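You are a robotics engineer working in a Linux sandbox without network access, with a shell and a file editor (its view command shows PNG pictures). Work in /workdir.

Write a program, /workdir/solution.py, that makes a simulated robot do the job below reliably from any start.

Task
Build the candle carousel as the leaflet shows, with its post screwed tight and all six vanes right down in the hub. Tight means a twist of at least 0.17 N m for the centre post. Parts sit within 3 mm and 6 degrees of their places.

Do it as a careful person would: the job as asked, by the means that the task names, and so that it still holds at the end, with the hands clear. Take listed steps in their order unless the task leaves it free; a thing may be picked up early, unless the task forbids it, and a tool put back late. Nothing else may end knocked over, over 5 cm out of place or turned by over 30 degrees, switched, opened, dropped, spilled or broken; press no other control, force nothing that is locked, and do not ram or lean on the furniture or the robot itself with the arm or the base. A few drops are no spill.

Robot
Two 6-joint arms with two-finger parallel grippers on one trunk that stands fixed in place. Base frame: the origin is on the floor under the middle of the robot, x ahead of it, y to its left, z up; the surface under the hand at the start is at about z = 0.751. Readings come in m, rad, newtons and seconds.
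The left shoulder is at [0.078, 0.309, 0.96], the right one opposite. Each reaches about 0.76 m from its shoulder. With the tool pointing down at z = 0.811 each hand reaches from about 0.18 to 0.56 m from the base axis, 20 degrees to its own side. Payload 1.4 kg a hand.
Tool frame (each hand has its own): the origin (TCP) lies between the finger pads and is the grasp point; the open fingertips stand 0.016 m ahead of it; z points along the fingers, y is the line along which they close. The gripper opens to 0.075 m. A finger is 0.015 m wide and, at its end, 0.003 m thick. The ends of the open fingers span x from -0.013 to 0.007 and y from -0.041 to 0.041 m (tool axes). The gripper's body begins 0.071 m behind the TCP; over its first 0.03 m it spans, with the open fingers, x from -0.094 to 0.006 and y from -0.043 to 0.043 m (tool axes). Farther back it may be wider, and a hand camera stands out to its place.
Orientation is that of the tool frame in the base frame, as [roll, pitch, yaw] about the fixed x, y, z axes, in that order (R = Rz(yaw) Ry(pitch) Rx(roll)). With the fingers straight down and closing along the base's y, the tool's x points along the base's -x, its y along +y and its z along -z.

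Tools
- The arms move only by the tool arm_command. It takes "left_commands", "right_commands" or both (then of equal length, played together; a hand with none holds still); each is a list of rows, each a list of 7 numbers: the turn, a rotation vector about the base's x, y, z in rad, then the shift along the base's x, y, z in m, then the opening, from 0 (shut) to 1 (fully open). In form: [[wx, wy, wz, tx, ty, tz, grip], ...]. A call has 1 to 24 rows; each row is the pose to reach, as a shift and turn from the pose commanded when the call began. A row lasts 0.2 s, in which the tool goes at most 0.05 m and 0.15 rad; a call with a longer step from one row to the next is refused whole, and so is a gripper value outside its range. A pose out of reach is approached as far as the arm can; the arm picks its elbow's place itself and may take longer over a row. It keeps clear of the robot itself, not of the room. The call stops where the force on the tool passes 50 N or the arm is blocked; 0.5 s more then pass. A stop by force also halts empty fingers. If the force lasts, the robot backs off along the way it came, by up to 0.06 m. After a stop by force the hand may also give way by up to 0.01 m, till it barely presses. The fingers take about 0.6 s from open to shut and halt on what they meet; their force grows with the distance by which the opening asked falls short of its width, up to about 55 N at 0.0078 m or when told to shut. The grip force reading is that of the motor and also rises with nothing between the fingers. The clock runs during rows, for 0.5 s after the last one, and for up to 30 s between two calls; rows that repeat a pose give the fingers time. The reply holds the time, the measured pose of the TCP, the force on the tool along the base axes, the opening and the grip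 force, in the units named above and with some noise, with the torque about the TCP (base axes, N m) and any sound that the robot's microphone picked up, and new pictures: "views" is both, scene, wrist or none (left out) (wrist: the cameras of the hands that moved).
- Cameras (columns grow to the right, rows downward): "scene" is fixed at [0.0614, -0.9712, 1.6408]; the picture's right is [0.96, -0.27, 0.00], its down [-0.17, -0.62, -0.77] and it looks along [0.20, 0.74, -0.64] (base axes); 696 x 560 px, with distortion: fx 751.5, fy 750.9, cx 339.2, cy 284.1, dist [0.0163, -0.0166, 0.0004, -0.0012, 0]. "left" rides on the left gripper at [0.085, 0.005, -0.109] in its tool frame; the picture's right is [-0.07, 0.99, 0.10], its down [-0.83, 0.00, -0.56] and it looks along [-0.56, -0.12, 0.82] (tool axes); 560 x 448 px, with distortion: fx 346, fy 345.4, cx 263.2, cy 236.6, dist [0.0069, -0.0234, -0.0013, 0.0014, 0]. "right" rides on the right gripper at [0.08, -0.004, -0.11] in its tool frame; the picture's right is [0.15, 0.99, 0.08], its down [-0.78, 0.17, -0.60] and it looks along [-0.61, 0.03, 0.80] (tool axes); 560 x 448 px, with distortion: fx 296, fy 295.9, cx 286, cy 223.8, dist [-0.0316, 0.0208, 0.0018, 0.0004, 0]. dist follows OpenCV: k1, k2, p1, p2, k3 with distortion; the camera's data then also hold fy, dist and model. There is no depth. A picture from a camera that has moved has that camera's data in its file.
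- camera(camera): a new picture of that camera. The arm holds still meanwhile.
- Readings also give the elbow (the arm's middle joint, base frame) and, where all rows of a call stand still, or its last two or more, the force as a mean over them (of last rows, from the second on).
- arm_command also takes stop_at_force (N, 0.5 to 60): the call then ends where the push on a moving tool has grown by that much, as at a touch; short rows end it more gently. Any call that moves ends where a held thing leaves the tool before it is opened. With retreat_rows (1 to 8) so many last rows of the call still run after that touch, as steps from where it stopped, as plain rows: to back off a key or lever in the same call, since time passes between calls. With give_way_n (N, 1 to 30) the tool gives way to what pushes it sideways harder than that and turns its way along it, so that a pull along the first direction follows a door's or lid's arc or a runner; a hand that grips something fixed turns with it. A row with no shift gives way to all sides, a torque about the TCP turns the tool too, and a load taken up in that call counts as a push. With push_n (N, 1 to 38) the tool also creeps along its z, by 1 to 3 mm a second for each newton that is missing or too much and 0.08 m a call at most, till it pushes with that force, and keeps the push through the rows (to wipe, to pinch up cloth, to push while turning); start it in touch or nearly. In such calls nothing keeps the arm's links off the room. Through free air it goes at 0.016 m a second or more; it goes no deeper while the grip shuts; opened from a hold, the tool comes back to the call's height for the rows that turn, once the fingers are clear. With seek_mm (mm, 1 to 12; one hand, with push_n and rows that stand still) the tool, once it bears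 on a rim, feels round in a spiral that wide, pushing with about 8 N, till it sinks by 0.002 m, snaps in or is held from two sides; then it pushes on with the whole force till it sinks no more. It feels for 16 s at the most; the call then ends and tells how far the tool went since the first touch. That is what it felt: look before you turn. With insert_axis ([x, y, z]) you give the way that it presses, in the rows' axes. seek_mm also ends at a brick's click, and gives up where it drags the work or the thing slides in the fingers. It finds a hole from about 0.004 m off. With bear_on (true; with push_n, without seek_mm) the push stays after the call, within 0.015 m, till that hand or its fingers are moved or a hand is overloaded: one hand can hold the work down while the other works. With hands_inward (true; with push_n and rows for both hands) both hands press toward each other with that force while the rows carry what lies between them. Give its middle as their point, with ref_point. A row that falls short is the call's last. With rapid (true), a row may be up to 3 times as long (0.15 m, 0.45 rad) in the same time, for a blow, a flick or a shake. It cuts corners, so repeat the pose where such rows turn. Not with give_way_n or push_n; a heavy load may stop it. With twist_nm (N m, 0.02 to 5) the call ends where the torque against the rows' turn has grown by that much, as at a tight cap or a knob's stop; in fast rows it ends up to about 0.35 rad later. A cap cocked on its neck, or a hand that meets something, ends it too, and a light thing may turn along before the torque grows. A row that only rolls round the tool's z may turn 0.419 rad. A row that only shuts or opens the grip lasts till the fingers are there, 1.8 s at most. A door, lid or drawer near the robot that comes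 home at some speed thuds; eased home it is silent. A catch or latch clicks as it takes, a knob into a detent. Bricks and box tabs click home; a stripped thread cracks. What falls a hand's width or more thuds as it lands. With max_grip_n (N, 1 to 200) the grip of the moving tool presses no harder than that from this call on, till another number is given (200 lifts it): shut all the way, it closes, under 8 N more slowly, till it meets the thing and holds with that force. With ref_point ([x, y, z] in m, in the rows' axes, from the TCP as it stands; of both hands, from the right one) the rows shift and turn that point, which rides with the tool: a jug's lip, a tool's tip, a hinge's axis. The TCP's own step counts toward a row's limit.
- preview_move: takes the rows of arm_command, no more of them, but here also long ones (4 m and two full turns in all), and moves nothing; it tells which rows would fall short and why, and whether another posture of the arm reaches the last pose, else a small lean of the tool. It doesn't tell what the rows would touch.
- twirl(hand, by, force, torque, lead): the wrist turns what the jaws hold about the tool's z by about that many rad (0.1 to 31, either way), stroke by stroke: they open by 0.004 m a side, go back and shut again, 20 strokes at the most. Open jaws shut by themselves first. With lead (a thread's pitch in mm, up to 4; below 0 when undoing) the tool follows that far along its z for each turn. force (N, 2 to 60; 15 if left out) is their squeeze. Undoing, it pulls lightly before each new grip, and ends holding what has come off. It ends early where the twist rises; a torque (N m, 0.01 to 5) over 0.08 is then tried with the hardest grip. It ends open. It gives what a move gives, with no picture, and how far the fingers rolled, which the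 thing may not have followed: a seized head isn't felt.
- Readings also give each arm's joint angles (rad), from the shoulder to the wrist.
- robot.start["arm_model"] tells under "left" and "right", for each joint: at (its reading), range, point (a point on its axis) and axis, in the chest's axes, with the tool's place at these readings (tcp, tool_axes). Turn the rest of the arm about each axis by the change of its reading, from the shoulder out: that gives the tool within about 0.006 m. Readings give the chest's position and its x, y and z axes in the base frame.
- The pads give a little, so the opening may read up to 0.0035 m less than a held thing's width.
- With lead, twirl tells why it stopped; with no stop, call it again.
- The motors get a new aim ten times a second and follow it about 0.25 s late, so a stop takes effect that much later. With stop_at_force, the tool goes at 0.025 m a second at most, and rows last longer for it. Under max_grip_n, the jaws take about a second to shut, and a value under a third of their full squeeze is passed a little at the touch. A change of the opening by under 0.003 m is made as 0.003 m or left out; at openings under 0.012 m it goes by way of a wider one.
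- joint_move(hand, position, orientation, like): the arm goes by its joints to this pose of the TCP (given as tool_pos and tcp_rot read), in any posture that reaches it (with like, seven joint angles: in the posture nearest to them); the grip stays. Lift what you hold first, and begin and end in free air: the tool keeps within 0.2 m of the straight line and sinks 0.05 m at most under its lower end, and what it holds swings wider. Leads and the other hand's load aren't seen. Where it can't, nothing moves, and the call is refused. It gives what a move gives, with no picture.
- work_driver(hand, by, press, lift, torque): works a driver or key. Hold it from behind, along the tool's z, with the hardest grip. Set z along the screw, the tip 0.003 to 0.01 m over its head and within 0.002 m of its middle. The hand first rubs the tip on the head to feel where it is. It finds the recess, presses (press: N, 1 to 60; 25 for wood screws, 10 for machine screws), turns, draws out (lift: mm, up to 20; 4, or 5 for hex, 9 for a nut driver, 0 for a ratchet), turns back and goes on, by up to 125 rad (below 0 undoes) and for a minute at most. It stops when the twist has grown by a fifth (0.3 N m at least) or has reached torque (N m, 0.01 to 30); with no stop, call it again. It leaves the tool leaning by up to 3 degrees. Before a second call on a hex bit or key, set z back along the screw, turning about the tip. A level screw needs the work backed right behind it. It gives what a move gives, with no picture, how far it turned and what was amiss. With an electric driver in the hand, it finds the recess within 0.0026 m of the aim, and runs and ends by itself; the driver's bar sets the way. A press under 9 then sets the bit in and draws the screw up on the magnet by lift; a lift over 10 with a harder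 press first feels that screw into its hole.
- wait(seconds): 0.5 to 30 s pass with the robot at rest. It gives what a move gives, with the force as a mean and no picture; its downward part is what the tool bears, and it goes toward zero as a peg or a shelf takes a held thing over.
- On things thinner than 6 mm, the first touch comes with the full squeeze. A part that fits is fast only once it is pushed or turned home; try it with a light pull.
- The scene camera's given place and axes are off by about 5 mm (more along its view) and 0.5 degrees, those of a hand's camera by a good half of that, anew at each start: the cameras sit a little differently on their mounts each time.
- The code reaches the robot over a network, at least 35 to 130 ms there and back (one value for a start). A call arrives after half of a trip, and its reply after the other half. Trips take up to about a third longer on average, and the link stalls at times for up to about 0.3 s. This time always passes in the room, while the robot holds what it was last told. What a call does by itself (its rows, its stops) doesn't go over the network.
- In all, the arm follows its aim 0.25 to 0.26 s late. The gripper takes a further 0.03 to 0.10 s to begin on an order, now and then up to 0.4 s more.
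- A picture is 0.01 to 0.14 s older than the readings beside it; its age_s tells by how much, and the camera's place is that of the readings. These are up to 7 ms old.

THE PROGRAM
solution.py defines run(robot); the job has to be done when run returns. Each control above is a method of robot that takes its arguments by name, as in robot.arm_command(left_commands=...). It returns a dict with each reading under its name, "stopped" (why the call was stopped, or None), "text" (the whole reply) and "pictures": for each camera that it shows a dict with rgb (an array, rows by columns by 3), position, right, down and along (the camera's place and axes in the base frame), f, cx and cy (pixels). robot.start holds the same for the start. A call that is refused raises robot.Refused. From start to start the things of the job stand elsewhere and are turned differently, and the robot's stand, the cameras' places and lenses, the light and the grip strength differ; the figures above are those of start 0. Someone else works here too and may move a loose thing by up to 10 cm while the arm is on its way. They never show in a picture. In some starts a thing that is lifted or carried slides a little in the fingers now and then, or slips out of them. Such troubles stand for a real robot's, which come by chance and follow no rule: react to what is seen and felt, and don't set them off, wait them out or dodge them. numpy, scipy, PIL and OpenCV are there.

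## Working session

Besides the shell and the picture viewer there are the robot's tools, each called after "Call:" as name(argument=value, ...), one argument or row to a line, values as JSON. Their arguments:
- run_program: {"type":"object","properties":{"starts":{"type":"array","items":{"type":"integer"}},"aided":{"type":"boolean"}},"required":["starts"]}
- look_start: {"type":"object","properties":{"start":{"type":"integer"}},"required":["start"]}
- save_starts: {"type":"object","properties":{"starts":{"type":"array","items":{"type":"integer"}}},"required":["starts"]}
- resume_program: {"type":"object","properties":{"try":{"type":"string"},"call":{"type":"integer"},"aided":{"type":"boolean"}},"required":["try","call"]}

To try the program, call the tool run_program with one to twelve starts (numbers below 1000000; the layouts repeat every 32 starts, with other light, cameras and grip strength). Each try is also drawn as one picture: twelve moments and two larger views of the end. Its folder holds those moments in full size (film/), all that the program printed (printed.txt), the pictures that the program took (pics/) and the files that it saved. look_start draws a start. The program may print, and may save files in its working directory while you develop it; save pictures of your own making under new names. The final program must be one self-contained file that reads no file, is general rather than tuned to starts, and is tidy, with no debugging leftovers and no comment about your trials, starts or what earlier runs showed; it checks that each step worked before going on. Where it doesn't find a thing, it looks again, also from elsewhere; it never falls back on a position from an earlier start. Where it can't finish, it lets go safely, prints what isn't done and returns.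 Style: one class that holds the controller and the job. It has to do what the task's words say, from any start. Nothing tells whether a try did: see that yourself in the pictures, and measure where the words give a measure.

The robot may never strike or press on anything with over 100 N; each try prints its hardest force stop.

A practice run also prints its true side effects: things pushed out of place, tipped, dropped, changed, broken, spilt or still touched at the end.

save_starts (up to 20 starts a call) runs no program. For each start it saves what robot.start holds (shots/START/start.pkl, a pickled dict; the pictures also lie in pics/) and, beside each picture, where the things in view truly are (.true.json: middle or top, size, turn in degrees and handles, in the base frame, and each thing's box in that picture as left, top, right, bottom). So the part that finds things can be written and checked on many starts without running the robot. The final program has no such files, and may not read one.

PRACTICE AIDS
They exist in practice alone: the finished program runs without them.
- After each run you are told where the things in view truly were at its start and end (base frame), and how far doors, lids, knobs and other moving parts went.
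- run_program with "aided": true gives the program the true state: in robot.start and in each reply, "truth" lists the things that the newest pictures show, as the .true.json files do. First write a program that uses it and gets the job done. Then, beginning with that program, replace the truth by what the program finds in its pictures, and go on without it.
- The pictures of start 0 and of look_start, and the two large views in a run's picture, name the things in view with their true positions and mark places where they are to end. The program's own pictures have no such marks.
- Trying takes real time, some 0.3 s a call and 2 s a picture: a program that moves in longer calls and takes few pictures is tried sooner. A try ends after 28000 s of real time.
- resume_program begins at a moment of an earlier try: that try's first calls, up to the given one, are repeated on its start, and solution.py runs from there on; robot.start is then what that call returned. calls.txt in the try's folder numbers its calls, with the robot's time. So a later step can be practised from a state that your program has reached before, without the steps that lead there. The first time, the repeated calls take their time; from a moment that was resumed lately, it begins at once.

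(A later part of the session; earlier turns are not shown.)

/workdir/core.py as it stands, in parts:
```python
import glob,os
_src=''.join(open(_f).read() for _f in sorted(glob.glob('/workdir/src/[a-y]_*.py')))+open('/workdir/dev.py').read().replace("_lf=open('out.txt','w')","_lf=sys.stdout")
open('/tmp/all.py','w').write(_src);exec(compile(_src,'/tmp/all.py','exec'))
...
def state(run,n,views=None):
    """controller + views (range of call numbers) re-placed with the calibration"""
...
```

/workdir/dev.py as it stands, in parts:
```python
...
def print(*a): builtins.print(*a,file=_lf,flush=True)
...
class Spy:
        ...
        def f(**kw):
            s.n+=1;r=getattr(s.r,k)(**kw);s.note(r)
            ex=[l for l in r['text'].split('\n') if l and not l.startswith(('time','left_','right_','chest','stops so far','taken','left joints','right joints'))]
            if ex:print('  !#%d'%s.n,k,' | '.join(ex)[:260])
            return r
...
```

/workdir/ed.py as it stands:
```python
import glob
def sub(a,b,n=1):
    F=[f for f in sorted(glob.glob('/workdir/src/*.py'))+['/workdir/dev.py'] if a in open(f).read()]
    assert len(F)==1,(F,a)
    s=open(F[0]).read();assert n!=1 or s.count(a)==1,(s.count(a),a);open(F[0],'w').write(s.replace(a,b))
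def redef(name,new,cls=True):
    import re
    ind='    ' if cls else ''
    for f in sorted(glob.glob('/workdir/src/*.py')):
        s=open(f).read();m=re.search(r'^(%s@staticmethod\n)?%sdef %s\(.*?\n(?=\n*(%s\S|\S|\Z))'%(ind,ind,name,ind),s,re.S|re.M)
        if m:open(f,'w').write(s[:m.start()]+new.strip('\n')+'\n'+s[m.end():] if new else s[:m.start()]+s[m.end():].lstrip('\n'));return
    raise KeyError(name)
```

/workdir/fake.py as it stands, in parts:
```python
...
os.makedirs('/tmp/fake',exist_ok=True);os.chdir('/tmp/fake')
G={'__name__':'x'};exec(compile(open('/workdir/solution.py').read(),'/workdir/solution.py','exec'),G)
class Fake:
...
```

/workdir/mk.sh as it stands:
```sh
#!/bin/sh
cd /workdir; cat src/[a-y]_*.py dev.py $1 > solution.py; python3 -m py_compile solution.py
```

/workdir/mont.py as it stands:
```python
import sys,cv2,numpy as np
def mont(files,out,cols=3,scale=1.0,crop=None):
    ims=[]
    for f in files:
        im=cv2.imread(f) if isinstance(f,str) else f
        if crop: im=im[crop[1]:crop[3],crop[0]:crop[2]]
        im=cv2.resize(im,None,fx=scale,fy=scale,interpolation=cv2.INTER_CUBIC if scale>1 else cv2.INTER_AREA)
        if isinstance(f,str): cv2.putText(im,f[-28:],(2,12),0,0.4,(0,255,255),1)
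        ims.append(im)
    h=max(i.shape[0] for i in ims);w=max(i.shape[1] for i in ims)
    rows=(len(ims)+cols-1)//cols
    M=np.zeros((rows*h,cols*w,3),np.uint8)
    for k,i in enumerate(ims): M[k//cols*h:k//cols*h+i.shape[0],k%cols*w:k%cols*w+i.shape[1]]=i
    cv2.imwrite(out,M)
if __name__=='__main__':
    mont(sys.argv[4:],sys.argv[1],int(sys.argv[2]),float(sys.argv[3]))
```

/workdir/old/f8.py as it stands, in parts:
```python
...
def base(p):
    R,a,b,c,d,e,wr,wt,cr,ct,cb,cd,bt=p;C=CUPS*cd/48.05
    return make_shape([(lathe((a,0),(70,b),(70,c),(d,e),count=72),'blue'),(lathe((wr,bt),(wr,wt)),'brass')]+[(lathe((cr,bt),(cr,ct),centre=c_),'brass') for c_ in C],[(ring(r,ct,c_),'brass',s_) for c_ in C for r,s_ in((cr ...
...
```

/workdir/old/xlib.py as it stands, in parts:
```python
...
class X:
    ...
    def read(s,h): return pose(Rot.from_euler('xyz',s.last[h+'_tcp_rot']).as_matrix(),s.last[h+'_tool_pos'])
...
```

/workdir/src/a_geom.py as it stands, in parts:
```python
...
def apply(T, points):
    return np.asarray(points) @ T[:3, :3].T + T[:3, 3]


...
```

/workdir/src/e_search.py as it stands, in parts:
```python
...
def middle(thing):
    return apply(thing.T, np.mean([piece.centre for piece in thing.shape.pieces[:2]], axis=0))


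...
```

Call:
run_program(
  starts=[2049,2084,2119,2154,2189,2224,2260,2295],
)

```text
start 2049: the program ran to its end; ended at 2014 s after 1081 calls; force stops 0; side effects: none; picture: runs/043_start2049/film.png
truly, at the start (base frame, m): carousel base middle [0.499, -0.046, 0.776], turned 3.0 degrees; thin red candle middle [0.433, -0.274, 0.814], turned 108.0 degrees; thin red candle middle [0.435, -0.324, 0.814], turned 75.0 degrees; thin red candle middle [0.437, -0.374, 0.814], turned -18.0 degrees; thin red candle middle [0.439, -0.423, 0.814], turned -76.0 degrees; vane hub middle [0.562, -0.266, 0.783], turned 89.0 degrees; wooden vane middle [0.442, 0.33, 0.791], turned -93.0 degrees; wooden vane middle [0.527, 0.325, 0.791], turned -93.0 degrees; wooden vane middle [0.611, 0.321, 0.791], turned -93.0 degrees; wooden vane middle [0.435, 0.203, 0.791], turned -93.0 degrees; wooden vane middle [0.515, 0.183, 0.787], turned 59.0 degrees; wooden vane middle [0.604, 0.193, 0.791], turned -93.0 degrees; centre post middle [0.61, -0.374, 0.849], turned 104.0 degrees; black bag middle [0.275, 0.787, 0.958], its own corners [[0.13, 0.601, 0.957], [0.392, 0.583, 0.96], [0.42, 0.981, 0.957], [0.157, 1.0, 0.957]], 100% lying open; mould half middle [0.535, -0.608, 0.813], turned 161.0 degrees; vane board middle [0.523, 0.26, 0.776], turned -93.0 degrees
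truly, at the end (base frame, m): carousel base middle [0.443, 0.029, 0.776], turned -47.0 degrees; thin red candle middle [0.392, 0.031, 0.817], turned 177.0 degrees; thin red candle middle [0.495, 0.026, 0.818], turned 125.0 degrees; thin red candle middle [0.446, 0.081, 0.817], turned -101.0 degrees; thin red candle middle [0.441, -0.023, 0.817], turned -46.0 degrees; vane hub middle [0.443, 0.029, 0.932], turned 48.0 degrees; wooden vane middle [0.482, 0.072, 0.946], turned 48.0 degrees; wooden vane middle [0.425, 0.084, 0.945], turned 108.0 degrees; wooden vane middle [0.499, 0.017, 0.946], turned -12.0 degrees; wooden vane middle [0.405, -0.015, 0.943], turned -131.0 degrees; wooden vane middle [0.461, -0.026, 0.945], turned -72.0 degrees; wooden vane middle [0.386, 0.04, 0.944], turned 168.0 degrees; centre post middle [0.443, 0.029, 0.86], turned -120.0 degrees; carousel post board middle [0.52, -0.346, 0.774], turned -88.0 degrees; vane board middle [0.522, 0.26, 0.776], turned -93.0 degrees; mould half middle [0.535, -0.608, 0.813], turned 161.0 degrees
The carousel is built.

start 2084: the program ran to its end; ended at 2681 s after 1349 calls; force stops 0; side effects: none; picture: runs/043_start2084/film.png
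truly, at the start (base frame, m): carousel base middle [0.441, 0.127, 0.759], turned -36.0 degrees; thin red candle middle [0.399, -0.064, 0.798], turned 121.0 degrees; thin red candle middle [0.4, -0.115, 0.798], turned 119.0 degrees; thin red candle middle [0.401, -0.167, 0.798], turned -18.0 degrees; thin red candle middle [0.401, -0.219, 0.798], turned 158.0 degrees; vane hub middle [0.508, -0.053, 0.766], turned 14.0 degrees; wooden vane middle [0.312, 0.487, 0.754], turned -21.0 degrees; wooden vane middle [0.424, 0.504, 0.775], turned -82.0 degrees; wooden vane middle [0.511, 0.517, 0.775], turned -82.0 degrees; wooden vane middle [0.297, 0.321, 0.759], turned 134.0 degrees; wooden vane middle [0.454, 0.345, 0.759], turned -100.0 degrees; wooden vane middle [0.569, 0.386, 0.765], turned -106.0 degrees; centre post middle [0.573, -0.178, 0.834], turned 128.0 degrees; vane board middle [0.434, 0.437, 0.758], turned -82.0 degrees; carousel post board middle [0.488, -0.14, 0.756], turned -89.0 degrees
truly, at the end (base frame, m): carousel base middle [0.39, 0.101, 0.759], turned -59.0 degrees; thin red candle middle [0.377, 0.049, 0.802], turned -149.0 degrees; thin red candle middle [0.442, 0.088, 0.802], turned -113.0 degrees; thin red candle middle [0.338, 0.114, 0.802], turned 63.0 degrees; thin red candle middle [0.403, 0.153, 0.802], turned -161.0 degrees; vane hub middle [0.39, 0.101, 0.92], turned -86.0 degrees; wooden vane middle [0.444, 0.074, 0.932], turned -26.0 degrees; wooden vane middle [0.387, 0.16, 0.937], turned 93.0 degrees; wooden vane middle [0.44, 0.134, 0.934], turned 34.0 degrees; wooden vane middle [0.341, 0.067, 0.934], turned -146.0 degrees; wooden vane middle [0.394, 0.041, 0.931], turned -86.0 degrees; wooden vane middle [0.337, 0.127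, 0.937], turned 154.0 degrees; centre post middle [0.39, 0.101, 0.846], turned -108.0 degrees; vane board middle [0.434, 0.437, 0.758], turned -82.0 degrees; carousel post board middle [0.488, -0.14, 0.756], turned -89.0 degrees
Setback: the base isn't where it was seen.
Setback: the fingers don't get round the vane.
Setback: the vane isn't in the fingers as it was taken.
The carousel is built.

start 2119: the program ran to its end; ended at 1950 s after 1049 calls; force stops 0; side effects: none; picture: runs/043_start2119/film.png
truly, at the start (base frame, m): carousel base middle [0.396, 0.047, 0.766], turned 124.0 degrees; thin red candle middle [0.356, -0.222, 0.805], turned -74.0 degrees; thin red candle middle [0.36, -0.273, 0.805], turned 36.0 degrees; thin red candle middle [0.365, -0.323, 0.805], turned 35.0 degrees; thin red candle middle [0.369, -0.374, 0.805], turned 154.0 degrees; vane hub middle [0.469, -0.224, 0.773], turned -111.0 degrees; wooden vane middle [0.352, 0.386, 0.761], turned 4.0 degrees; wooden vane middle [0.471, 0.35, 0.767], turned -169.0 degrees; wooden vane middle [0.565, 0.372, 0.781], turned -95.0 degrees; wooden vane middle [0.382, 0.258, 0.781], turned -95.0 degrees; wooden vane middle [0.467, 0.25, 0.781], turned -95.0 degrees; wooden vane middle [0.592, 0.236, 0.767], turned -112.0 degrees; centre post middle [0.532, -0.305, 0.84], turned -178.0 degrees; carousel post board middle [0.448, -0.291, 0.763], turned -85.0 degrees; vane board middle [0.473, 0.313, 0.765], turned -95.0 degrees; carousel leaflet middle [0.724, -0.003, 0.881], turned -92.0 degrees
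truly, at the end (base frame, m): carousel base middle [0.366, 0.008, 0.766], turned 125.0 degrees; thin red candle middle [0.356, -0.043, 0.808], turned 46.0 degrees; thin red candle middle [0.418, -0.001, 0.808], turned -145.0 degrees; thin red candle middle [0.314, 0.018, 0.808], turned 164.0 degrees; thin red candle middle [0.375, 0.06, 0.808], turned -157.0 degrees; vane hub middle [0.366, 0.008, 0.924], turned -139.0 degrees; wooden vane middle [0.421, -0.011, 0.94], turned -19.0 degrees; wooden vane middle [0.354, 0.066, 0.936], turned 101.0 degrees; wooden vane middle [0.41, 0.047, 0.939], turned 41.0 degrees; wooden vane middle [0.376, -0.049, 0.939], turned -79.0 degrees; wooden vane middle [0.321, -0.03, 0.937], turned -139.0 degrees; wooden vane middle [0.31, 0.028, 0.935], turned 161.0 degrees; centre post middle [0.366, 0.008, 0.851], turned 29.0 degrees; carousel post board middle [0.448, -0.291, 0.763], turned -85.0 degrees; vane board middle [0.473, 0.313, 0.765], turned -95.0 degrees
The carousel is built.

start 2154: the program ran to its end; ended at 1944 s after 1061 calls; force stops 0; side effects: none; picture: runs/043_start2154/film.png
truly, at the start (base frame, m): carousel base middle [0.496, -0.016, 0.765], turned 140.0 degrees; thin red candle middle [0.348, -0.228, 0.805], turned -100.0 degrees; thin red candle middle [0.349, -0.279, 0.805], turned -132.0 degrees; thin red candle middle [0.35, -0.331, 0.805], turned 7.0 degrees; thin red candle middle [0.35, -0.383, 0.805], turned -160.0 degrees; vane hub middle [0.472, -0.235, 0.773], turned 35.0 degrees; wooden vane middle [0.415, 0.306, 0.781], turned -91.0 degrees; wooden vane middle [0.503, 0.305, 0.781], turned -91.0 degrees; wooden vane middle [0.591, 0.303, 0.781], turned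 -91.0 degrees; wooden vane middle [0.413, 0.174, 0.781], turned -91.0 degrees; wooden vane middle [0.509, 0.14, 0.766], turned -55.0 degrees; wooden vane middle [0.589, 0.171, 0.781], turned -91.0 degrees; centre post middle [0.513, -0.365, 0.841], turned 88.0 degrees; carousel post board middle [0.437, -0.304, 0.763], turned -89.0 degrees; black bag middle [0.252, 0.804, 0.946], its own corners [[0.102, 0.623, 0.946], [0.363, 0.597, 0.949], [0.404, 0.994, 0.946], [0.142, 1.021, 0.946]], 100% lying open; vane board middle [0.502, 0.236, 0.765], turned -91.0 degrees
truly, at the end (base frame, m): carousel base middle [0.398, -0.001, 0.765], turned 63.0 degrees; thin red candle middle [0.414, -0.052, 0.808], turned 31.0 degrees; thin red candle middle [0.347, -0.017, 0.808], turned -140.0 degrees; thin red candle middle [0.382, 0.05, 0.808], turned 24.0 degrees; thin red candle middle [0.449, 0.016, 0.808], turned 31.0 degrees; vane hub middle [0.398, 0.0, 0.927], turned 144.0 degrees; wooden vane middle [0.392, -0.06, 0.942], turned -95.0 degrees; wooden vane middle [0.343, -0.025, 0.939], turned -155.0 degrees; wooden vane middle [0.446, -0.035, 0.943], turned -36.0 degrees; wooden vane middle [0.451, 0.025, 0.942], turned 26.0 degrees; wooden vane middle [0.403, 0.059, 0.939], turned 84.0 degrees; wooden vane middle [0.349, 0.035, 0.938], turned 144.0 degrees; centre post middle [0.398, -0.001, 0.852], turned 81.0 degrees; carousel post board middle [0.437, -0.304, 0.763], turned -89.0 degrees; vane board middle [0.501, 0.236, 0.765], turned -91.0 degrees; wick pin middle [0.413, -0.561, 0.806], turned 136.0 degrees
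The carousel is built.

start 2189: the program ran to its end; ended at 2351 s after 1344 calls; force stops 0; side effects: none; picture: runs/043_start2189/film.png
truly, at the start (base frame, m): carousel base middle [0.409, 0.075, 0.776], turned 2.0 degrees; thin red candle middle [0.389, -0.119, 0.812], turned 16.0 degrees; thin red candle middle [0.385, -0.166, 0.812], turned 20.0 degrees; thin red candle middle [0.38, -0.213, 0.812], turned -112.0 degrees; thin red candle middle [0.375, -0.26, 0.812], turned -51.0 degrees; vane hub middle [0.523, -0.139, 0.783], turned 178.0 degrees; wooden vane middle [0.379, 0.459, 0.79], turned -96.0 degrees; wooden vane middle [0.459, 0.451, 0.79], turned -96.0 degrees; wooden vane middle [0.598, 0.437, 0.772], turned -43.0 degrees; wooden vane middle [0.312, 0.303, 0.771], turned -8.0 degrees; wooden vane middle [0.427, 0.27, 0.771], turned 71.0 degrees; wooden vane middle [0.527, 0.322, 0.79], turned -96.0 degrees; centre post middle [0.52, -0.255, 0.845], turned 83.0 degrees; vane board middle [0.453, 0.389, 0.775], turned -96.0 degrees; carousel post board middle [0.462, -0.198, 0.774], turned -96.0 degrees; carousel leaflet middle [0.717, 0.089, 0.892], turned -89.0 degrees
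truly, at the end (base frame, m): carousel base middle [0.397, 0.025, 0.776], turned -107.0 degrees; thin red candle middle [0.354, 0.002, 0.815], turned 104.0 degrees; thin red candle middle [0.42, -0.019, 0.815], turned 148.0 degrees; thin red candle middle [0.374, 0.068, 0.815], turned -105.0 degrees; thin red candle middle [0.441, 0.048, 0.815], turned 116.0 degrees; vane hub middle [0.397, 0.025, 0.924], turned 92.0 degrees; wooden vane middle [0.396, 0.079, 0.938], turned 92.0 degrees; wooden vane middle [0.444, 0.053, 0.937], turned 32.0 degrees; wooden vane middle [0.598, 0.437, 0.772], turned -43.0 degrees; wooden vane middle [0.422, 0.286, 0.771], turned 24.0 degrees; wooden vane middle [0.351, -0.005, 0.937], turned -148.0 degrees; wooden vane middle [0.399, -0.031, 0.934], turned -88.0 degrees; centre post middle [0.397, 0.025, 0.856], turned 60.0 degrees; vane board middle [0.453, 0.389, 0.775], turned -96.0 degrees; carousel post board middle [0.462, -0.198, 0.774], turned -96.0 degrees; mould half middle [0.389, 0.65, 0.806], turned 170.0 degrees
Setback: the vane doesn't sit right down.
Setback: the vane isn't in the fingers as it was taken.
Setback: the right arm fell short.
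Setback: the right arm fell short.
Setback: the right arm fell short.
Setback: the right arm fell short.
Setback: the right arm fell short.
Setback: the right arm fell short.
Setback: the right arm fell short.
Setback: the right arm fell short.
Setback: the right arm fell short.
Not done. Still to fit: 2 vane

start 2224: the program ran to its end; ended at 1880 s after 986 calls; force stops 0; side effects: none; picture: runs/043_start2224/film.png
truly, at the start (base frame, m): carousel base middle [0.501, 0.126, 0.775], turned -31.0 degrees; thin red candle middle [0.368, -0.115, 0.815], turned 50.0 degrees; thin red candle middle [0.379, -0.165, 0.815], turned -99.0 degrees; thin red candle middle [0.39, -0.215, 0.815], turned -51.0 degrees; thin red candle middle [0.401, -0.266, 0.815], turned 73.0 degrees; vane hub middle [0.529, -0.055, 0.783], turned -123.0 degrees; wooden vane middle [0.336, 0.448, 0.784], turned 45.0 degrees; wooden vane middle [0.44, 0.461, 0.791], turned -86.0 degrees; wooden vane middle [0.527, 0.467, 0.791], turned -86.0 degrees; wooden vane middle [0.361, 0.323, 0.791], turned -86.0 degrees; wooden vane middle [0.449, 0.329, 0.791], turned -86.0 degrees; wooden vane middle [0.536, 0.335, 0.791], turned -86.0 degrees; centre post middle [0.523, -0.196, 0.851], turned -73.0 degrees; wick pin middle [0.441, -0.447, 0.82], turned -131.0 degrees; vane board middle [0.444, 0.392, 0.775], turned -86.0 degrees; carousel post board middle [0.47, -0.171, 0.773], turned -78.0 degrees
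truly, at the end (base frame, m): carousel base middle [0.372, 0.058, 0.775], turned -47.0 degrees; thin red candle middle [0.318, 0.06, 0.818], turned 3.0 degrees; thin red candle middle [0.425, 0.057, 0.818], turned 90.0 degrees; thin red candle middle [0.373, 0.112, 0.818], turned 104.0 degrees; vane hub middle [0.372, 0.058, 0.936], turned 161.0 degrees; wooden vane middle [0.326, 0.019, 0.951], turned -138.0 degrees; wooden vane middle [0.359, 0.118, 0.947], turned 101.0 degrees; wooden vane middle [0.315, 0.078, 0.949], turned 161.0 degrees; wooden vane middle [0.383, 0.0, 0.954], turned -79.0 degrees; wooden vane middle [0.428, 0.039, 0.952], turned -19.0 degrees; wooden vane middle [0.416, 0.098, 0.95], turned 41.0 degrees; vane board middle [0.444, 0.392, 0.775], turned -86.0 degrees; wick pin middle [0.441, -0.447, 0.82], turned -131.0 degrees; carousel post board middle [0.47, -0.172, 0.773], turned -78.0 degrees; mould half middle [0.619, -0.419, 0.807], turned -45.0 degrees
The carousel is built.

start 2260: the program ran to its end; ended at 2389 s after 1244 calls; force stops 1, the hardest at 50 N; side effects: none; picture: runs/043_start2260/film.png
truly, at the start (base frame, m): carousel base middle [0.394, 0.164, 0.775], turned 90.0 degrees; thin red candle middle [0.403, -0.075, 0.812], turned 141.0 degrees; thin red candle middle [0.392, -0.122, 0.812], turned 115.0 degrees; thin red candle middle [0.382, -0.169, 0.812], turned -120.0 degrees; thin red candle middle [0.371, -0.216, 0.812], turned 13.0 degrees; vane hub middle [0.544, -0.068, 0.781], turned 15.0 degrees; wooden vane middle [0.339, 0.523, 0.789], turned -76.0 degrees; wooden vane middle [0.422, 0.514, 0.78], turned 158.0 degrees; wooden vane middle [0.497, 0.563, 0.789],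 turned -76.0 degrees; wooden vane middle [0.369, 0.404, 0.789], turned -76.0 degrees; wooden vane middle [0.443, 0.341, 0.77], turned 64.0 degrees; wooden vane middle [0.527, 0.444, 0.789], turned -76.0 degrees; centre post middle [0.501, -0.218, 0.845], turned -130.0 degrees; vane board middle [0.434, 0.481, 0.774], turned -76.0 degrees; carousel post board middle [0.467, -0.163, 0.772], turned -103.0 degrees; wick pin middle [0.64, -0.377, 0.815], turned 82.0 degrees
truly, at the end (base frame, m): carousel base middle [0.351, 0.081, 0.775], turned -43.0 degrees; thin red candle middle [0.301, 0.08, 0.815], turned -176.0 degrees; thin red candle middle [0.352, 0.031, 0.815], turned 84.0 degrees; thin red candle middle [0.349, 0.132, 0.815], turned -81.0 degrees; thin red candle middle [0.401, 0.083, 0.815], turned 171.0 degrees; vane hub middle [0.351, 0.081, 0.925], turned -83.0 degrees; wooden vane middle [0.3, 0.103, 0.938], turned 156.0 degrees; wooden vane middle [0.396, 0.114, 0.94], turned 36.0 degrees; wooden vane middle [0.343, 0.136, 0.939], turned 98.0 degrees; wooden vane middle [0.357, 0.025, 0.937], turned -83.0 degrees; wooden vane middle [0.306, 0.047, 0.936], turned -143.0 degrees; wooden vane middle [0.402, 0.059, 0.938], turned -23.0 degrees; centre post middle [0.351, 0.081, 0.856], turned -22.0 degrees; vane board middle [0.434, 0.481, 0.774], turned -76.0 degrees; carousel post board middle [0.467, -0.163, 0.772], turned -103.0 degrees; wick pin middle [0.64, -0.377, 0.815], turned 82.0 degrees
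Setback: the vane doesn't sit right down.
Setback: stopped in row 12 (left hand): the force on the tool passed its limit at 50 N (the readings are from after the stop); the commanded pose is now the measured one.
The carousel is built.

start 2295: the program ran to its end; ended at 3231 s after 1616 calls; force stops 0; side effects: none; picture: runs/043_start2295/film.png
truly, at the start (base frame, m): carousel base middle [0.502, -0.115, 0.772], turned 170.0 degrees; thin red candle middle [0.414, -0.332, 0.812], turned 37.0 degrees; thin red candle middle [0.421, -0.383, 0.812], turned 170.0 degrees; thin red candle middle [0.428, -0.434, 0.812], turned 158.0 degrees; thin red candle middle [0.435, -0.485, 0.812], turned 174.0 degrees; vane hub middle [0.547, -0.349, 0.78], turned 107.0 degrees; wooden vane middle [0.46, 0.241, 0.771], turned 143.0 degrees; wooden vane middle [0.572, 0.246, 0.788], turned -94.0 degrees; wooden vane middle [0.724, 0.229, 0.768], turned 47.0 degrees; wooden vane middle [0.475, 0.12, 0.788], turned -94.0 degrees; wooden vane middle [0.546, 0.062, 0.768], turned -108.0 degrees; wooden vane middle [0.65, 0.108, 0.788], turned -94.0 degrees; centre post middle [0.584, -0.414, 0.848], turned -65.0 degrees; mould half middle [0.537, 0.44, 0.805], turned 108.0 degrees; carousel post board middle [0.511, -0.397, 0.77], turned -82.0 degrees; black bag middle [0.32, 0.743, 0.953], its own corners [[0.166, 0.565, 0.953], [0.428, 0.534, 0.956], [0.474, 0.931, 0.953], [0.212, 0.962, 0.953]], 100% lying open
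truly, at the end (base frame, m): carousel base middle [0.435, -0.122, 0.772], turned 105.0 degrees; thin red candle middle [0.462, -0.075, 0.815], turned -56.0 degrees; thin red candle middle [0.409, -0.169, 0.816], turned -166.0 degrees; thin red candle middle [0.388, -0.095, 0.815], turned 114.0 degrees; thin red candle middle [0.482, -0.149, 0.815], turned -91.0 degrees; vane hub middle [0.435, -0.122, 0.933], turned -22.0 degrees; wooden vane middle [0.444, -0.181, 0.947], turned -82.0 degrees; wooden vane middle [0.38, -0.099, 0.949], turned 158.0 degrees; wooden vane middle [0.483, -0.085, 0.946], turned 38.0 degrees; wooden vane middle [0.388, -0.158, 0.949], turned -143.0 degrees; wooden vane middle [0.491, -0.145, 0.945], turned -23.0 degrees; wooden vane middle [0.428, -0.062, 0.948], turned 98.0 degrees; centre post middle [0.435, -0.122, 0.859], turned 27.0 degrees; carousel post board middle [0.511, -0.397, 0.77], turned -82.0 degrees; mould half middle [0.537, 0.44, 0.805], turned 108.0 degrees; vane board middle [0.567, 0.177, 0.772], turned -94.0 degrees
Setback: the hub isn't where it was seen.
Setback: the vane isn't where it was seen.
Setback: no hand gets the vane the right way round.
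Setback: the vane sticks.
The carousel is built.
```

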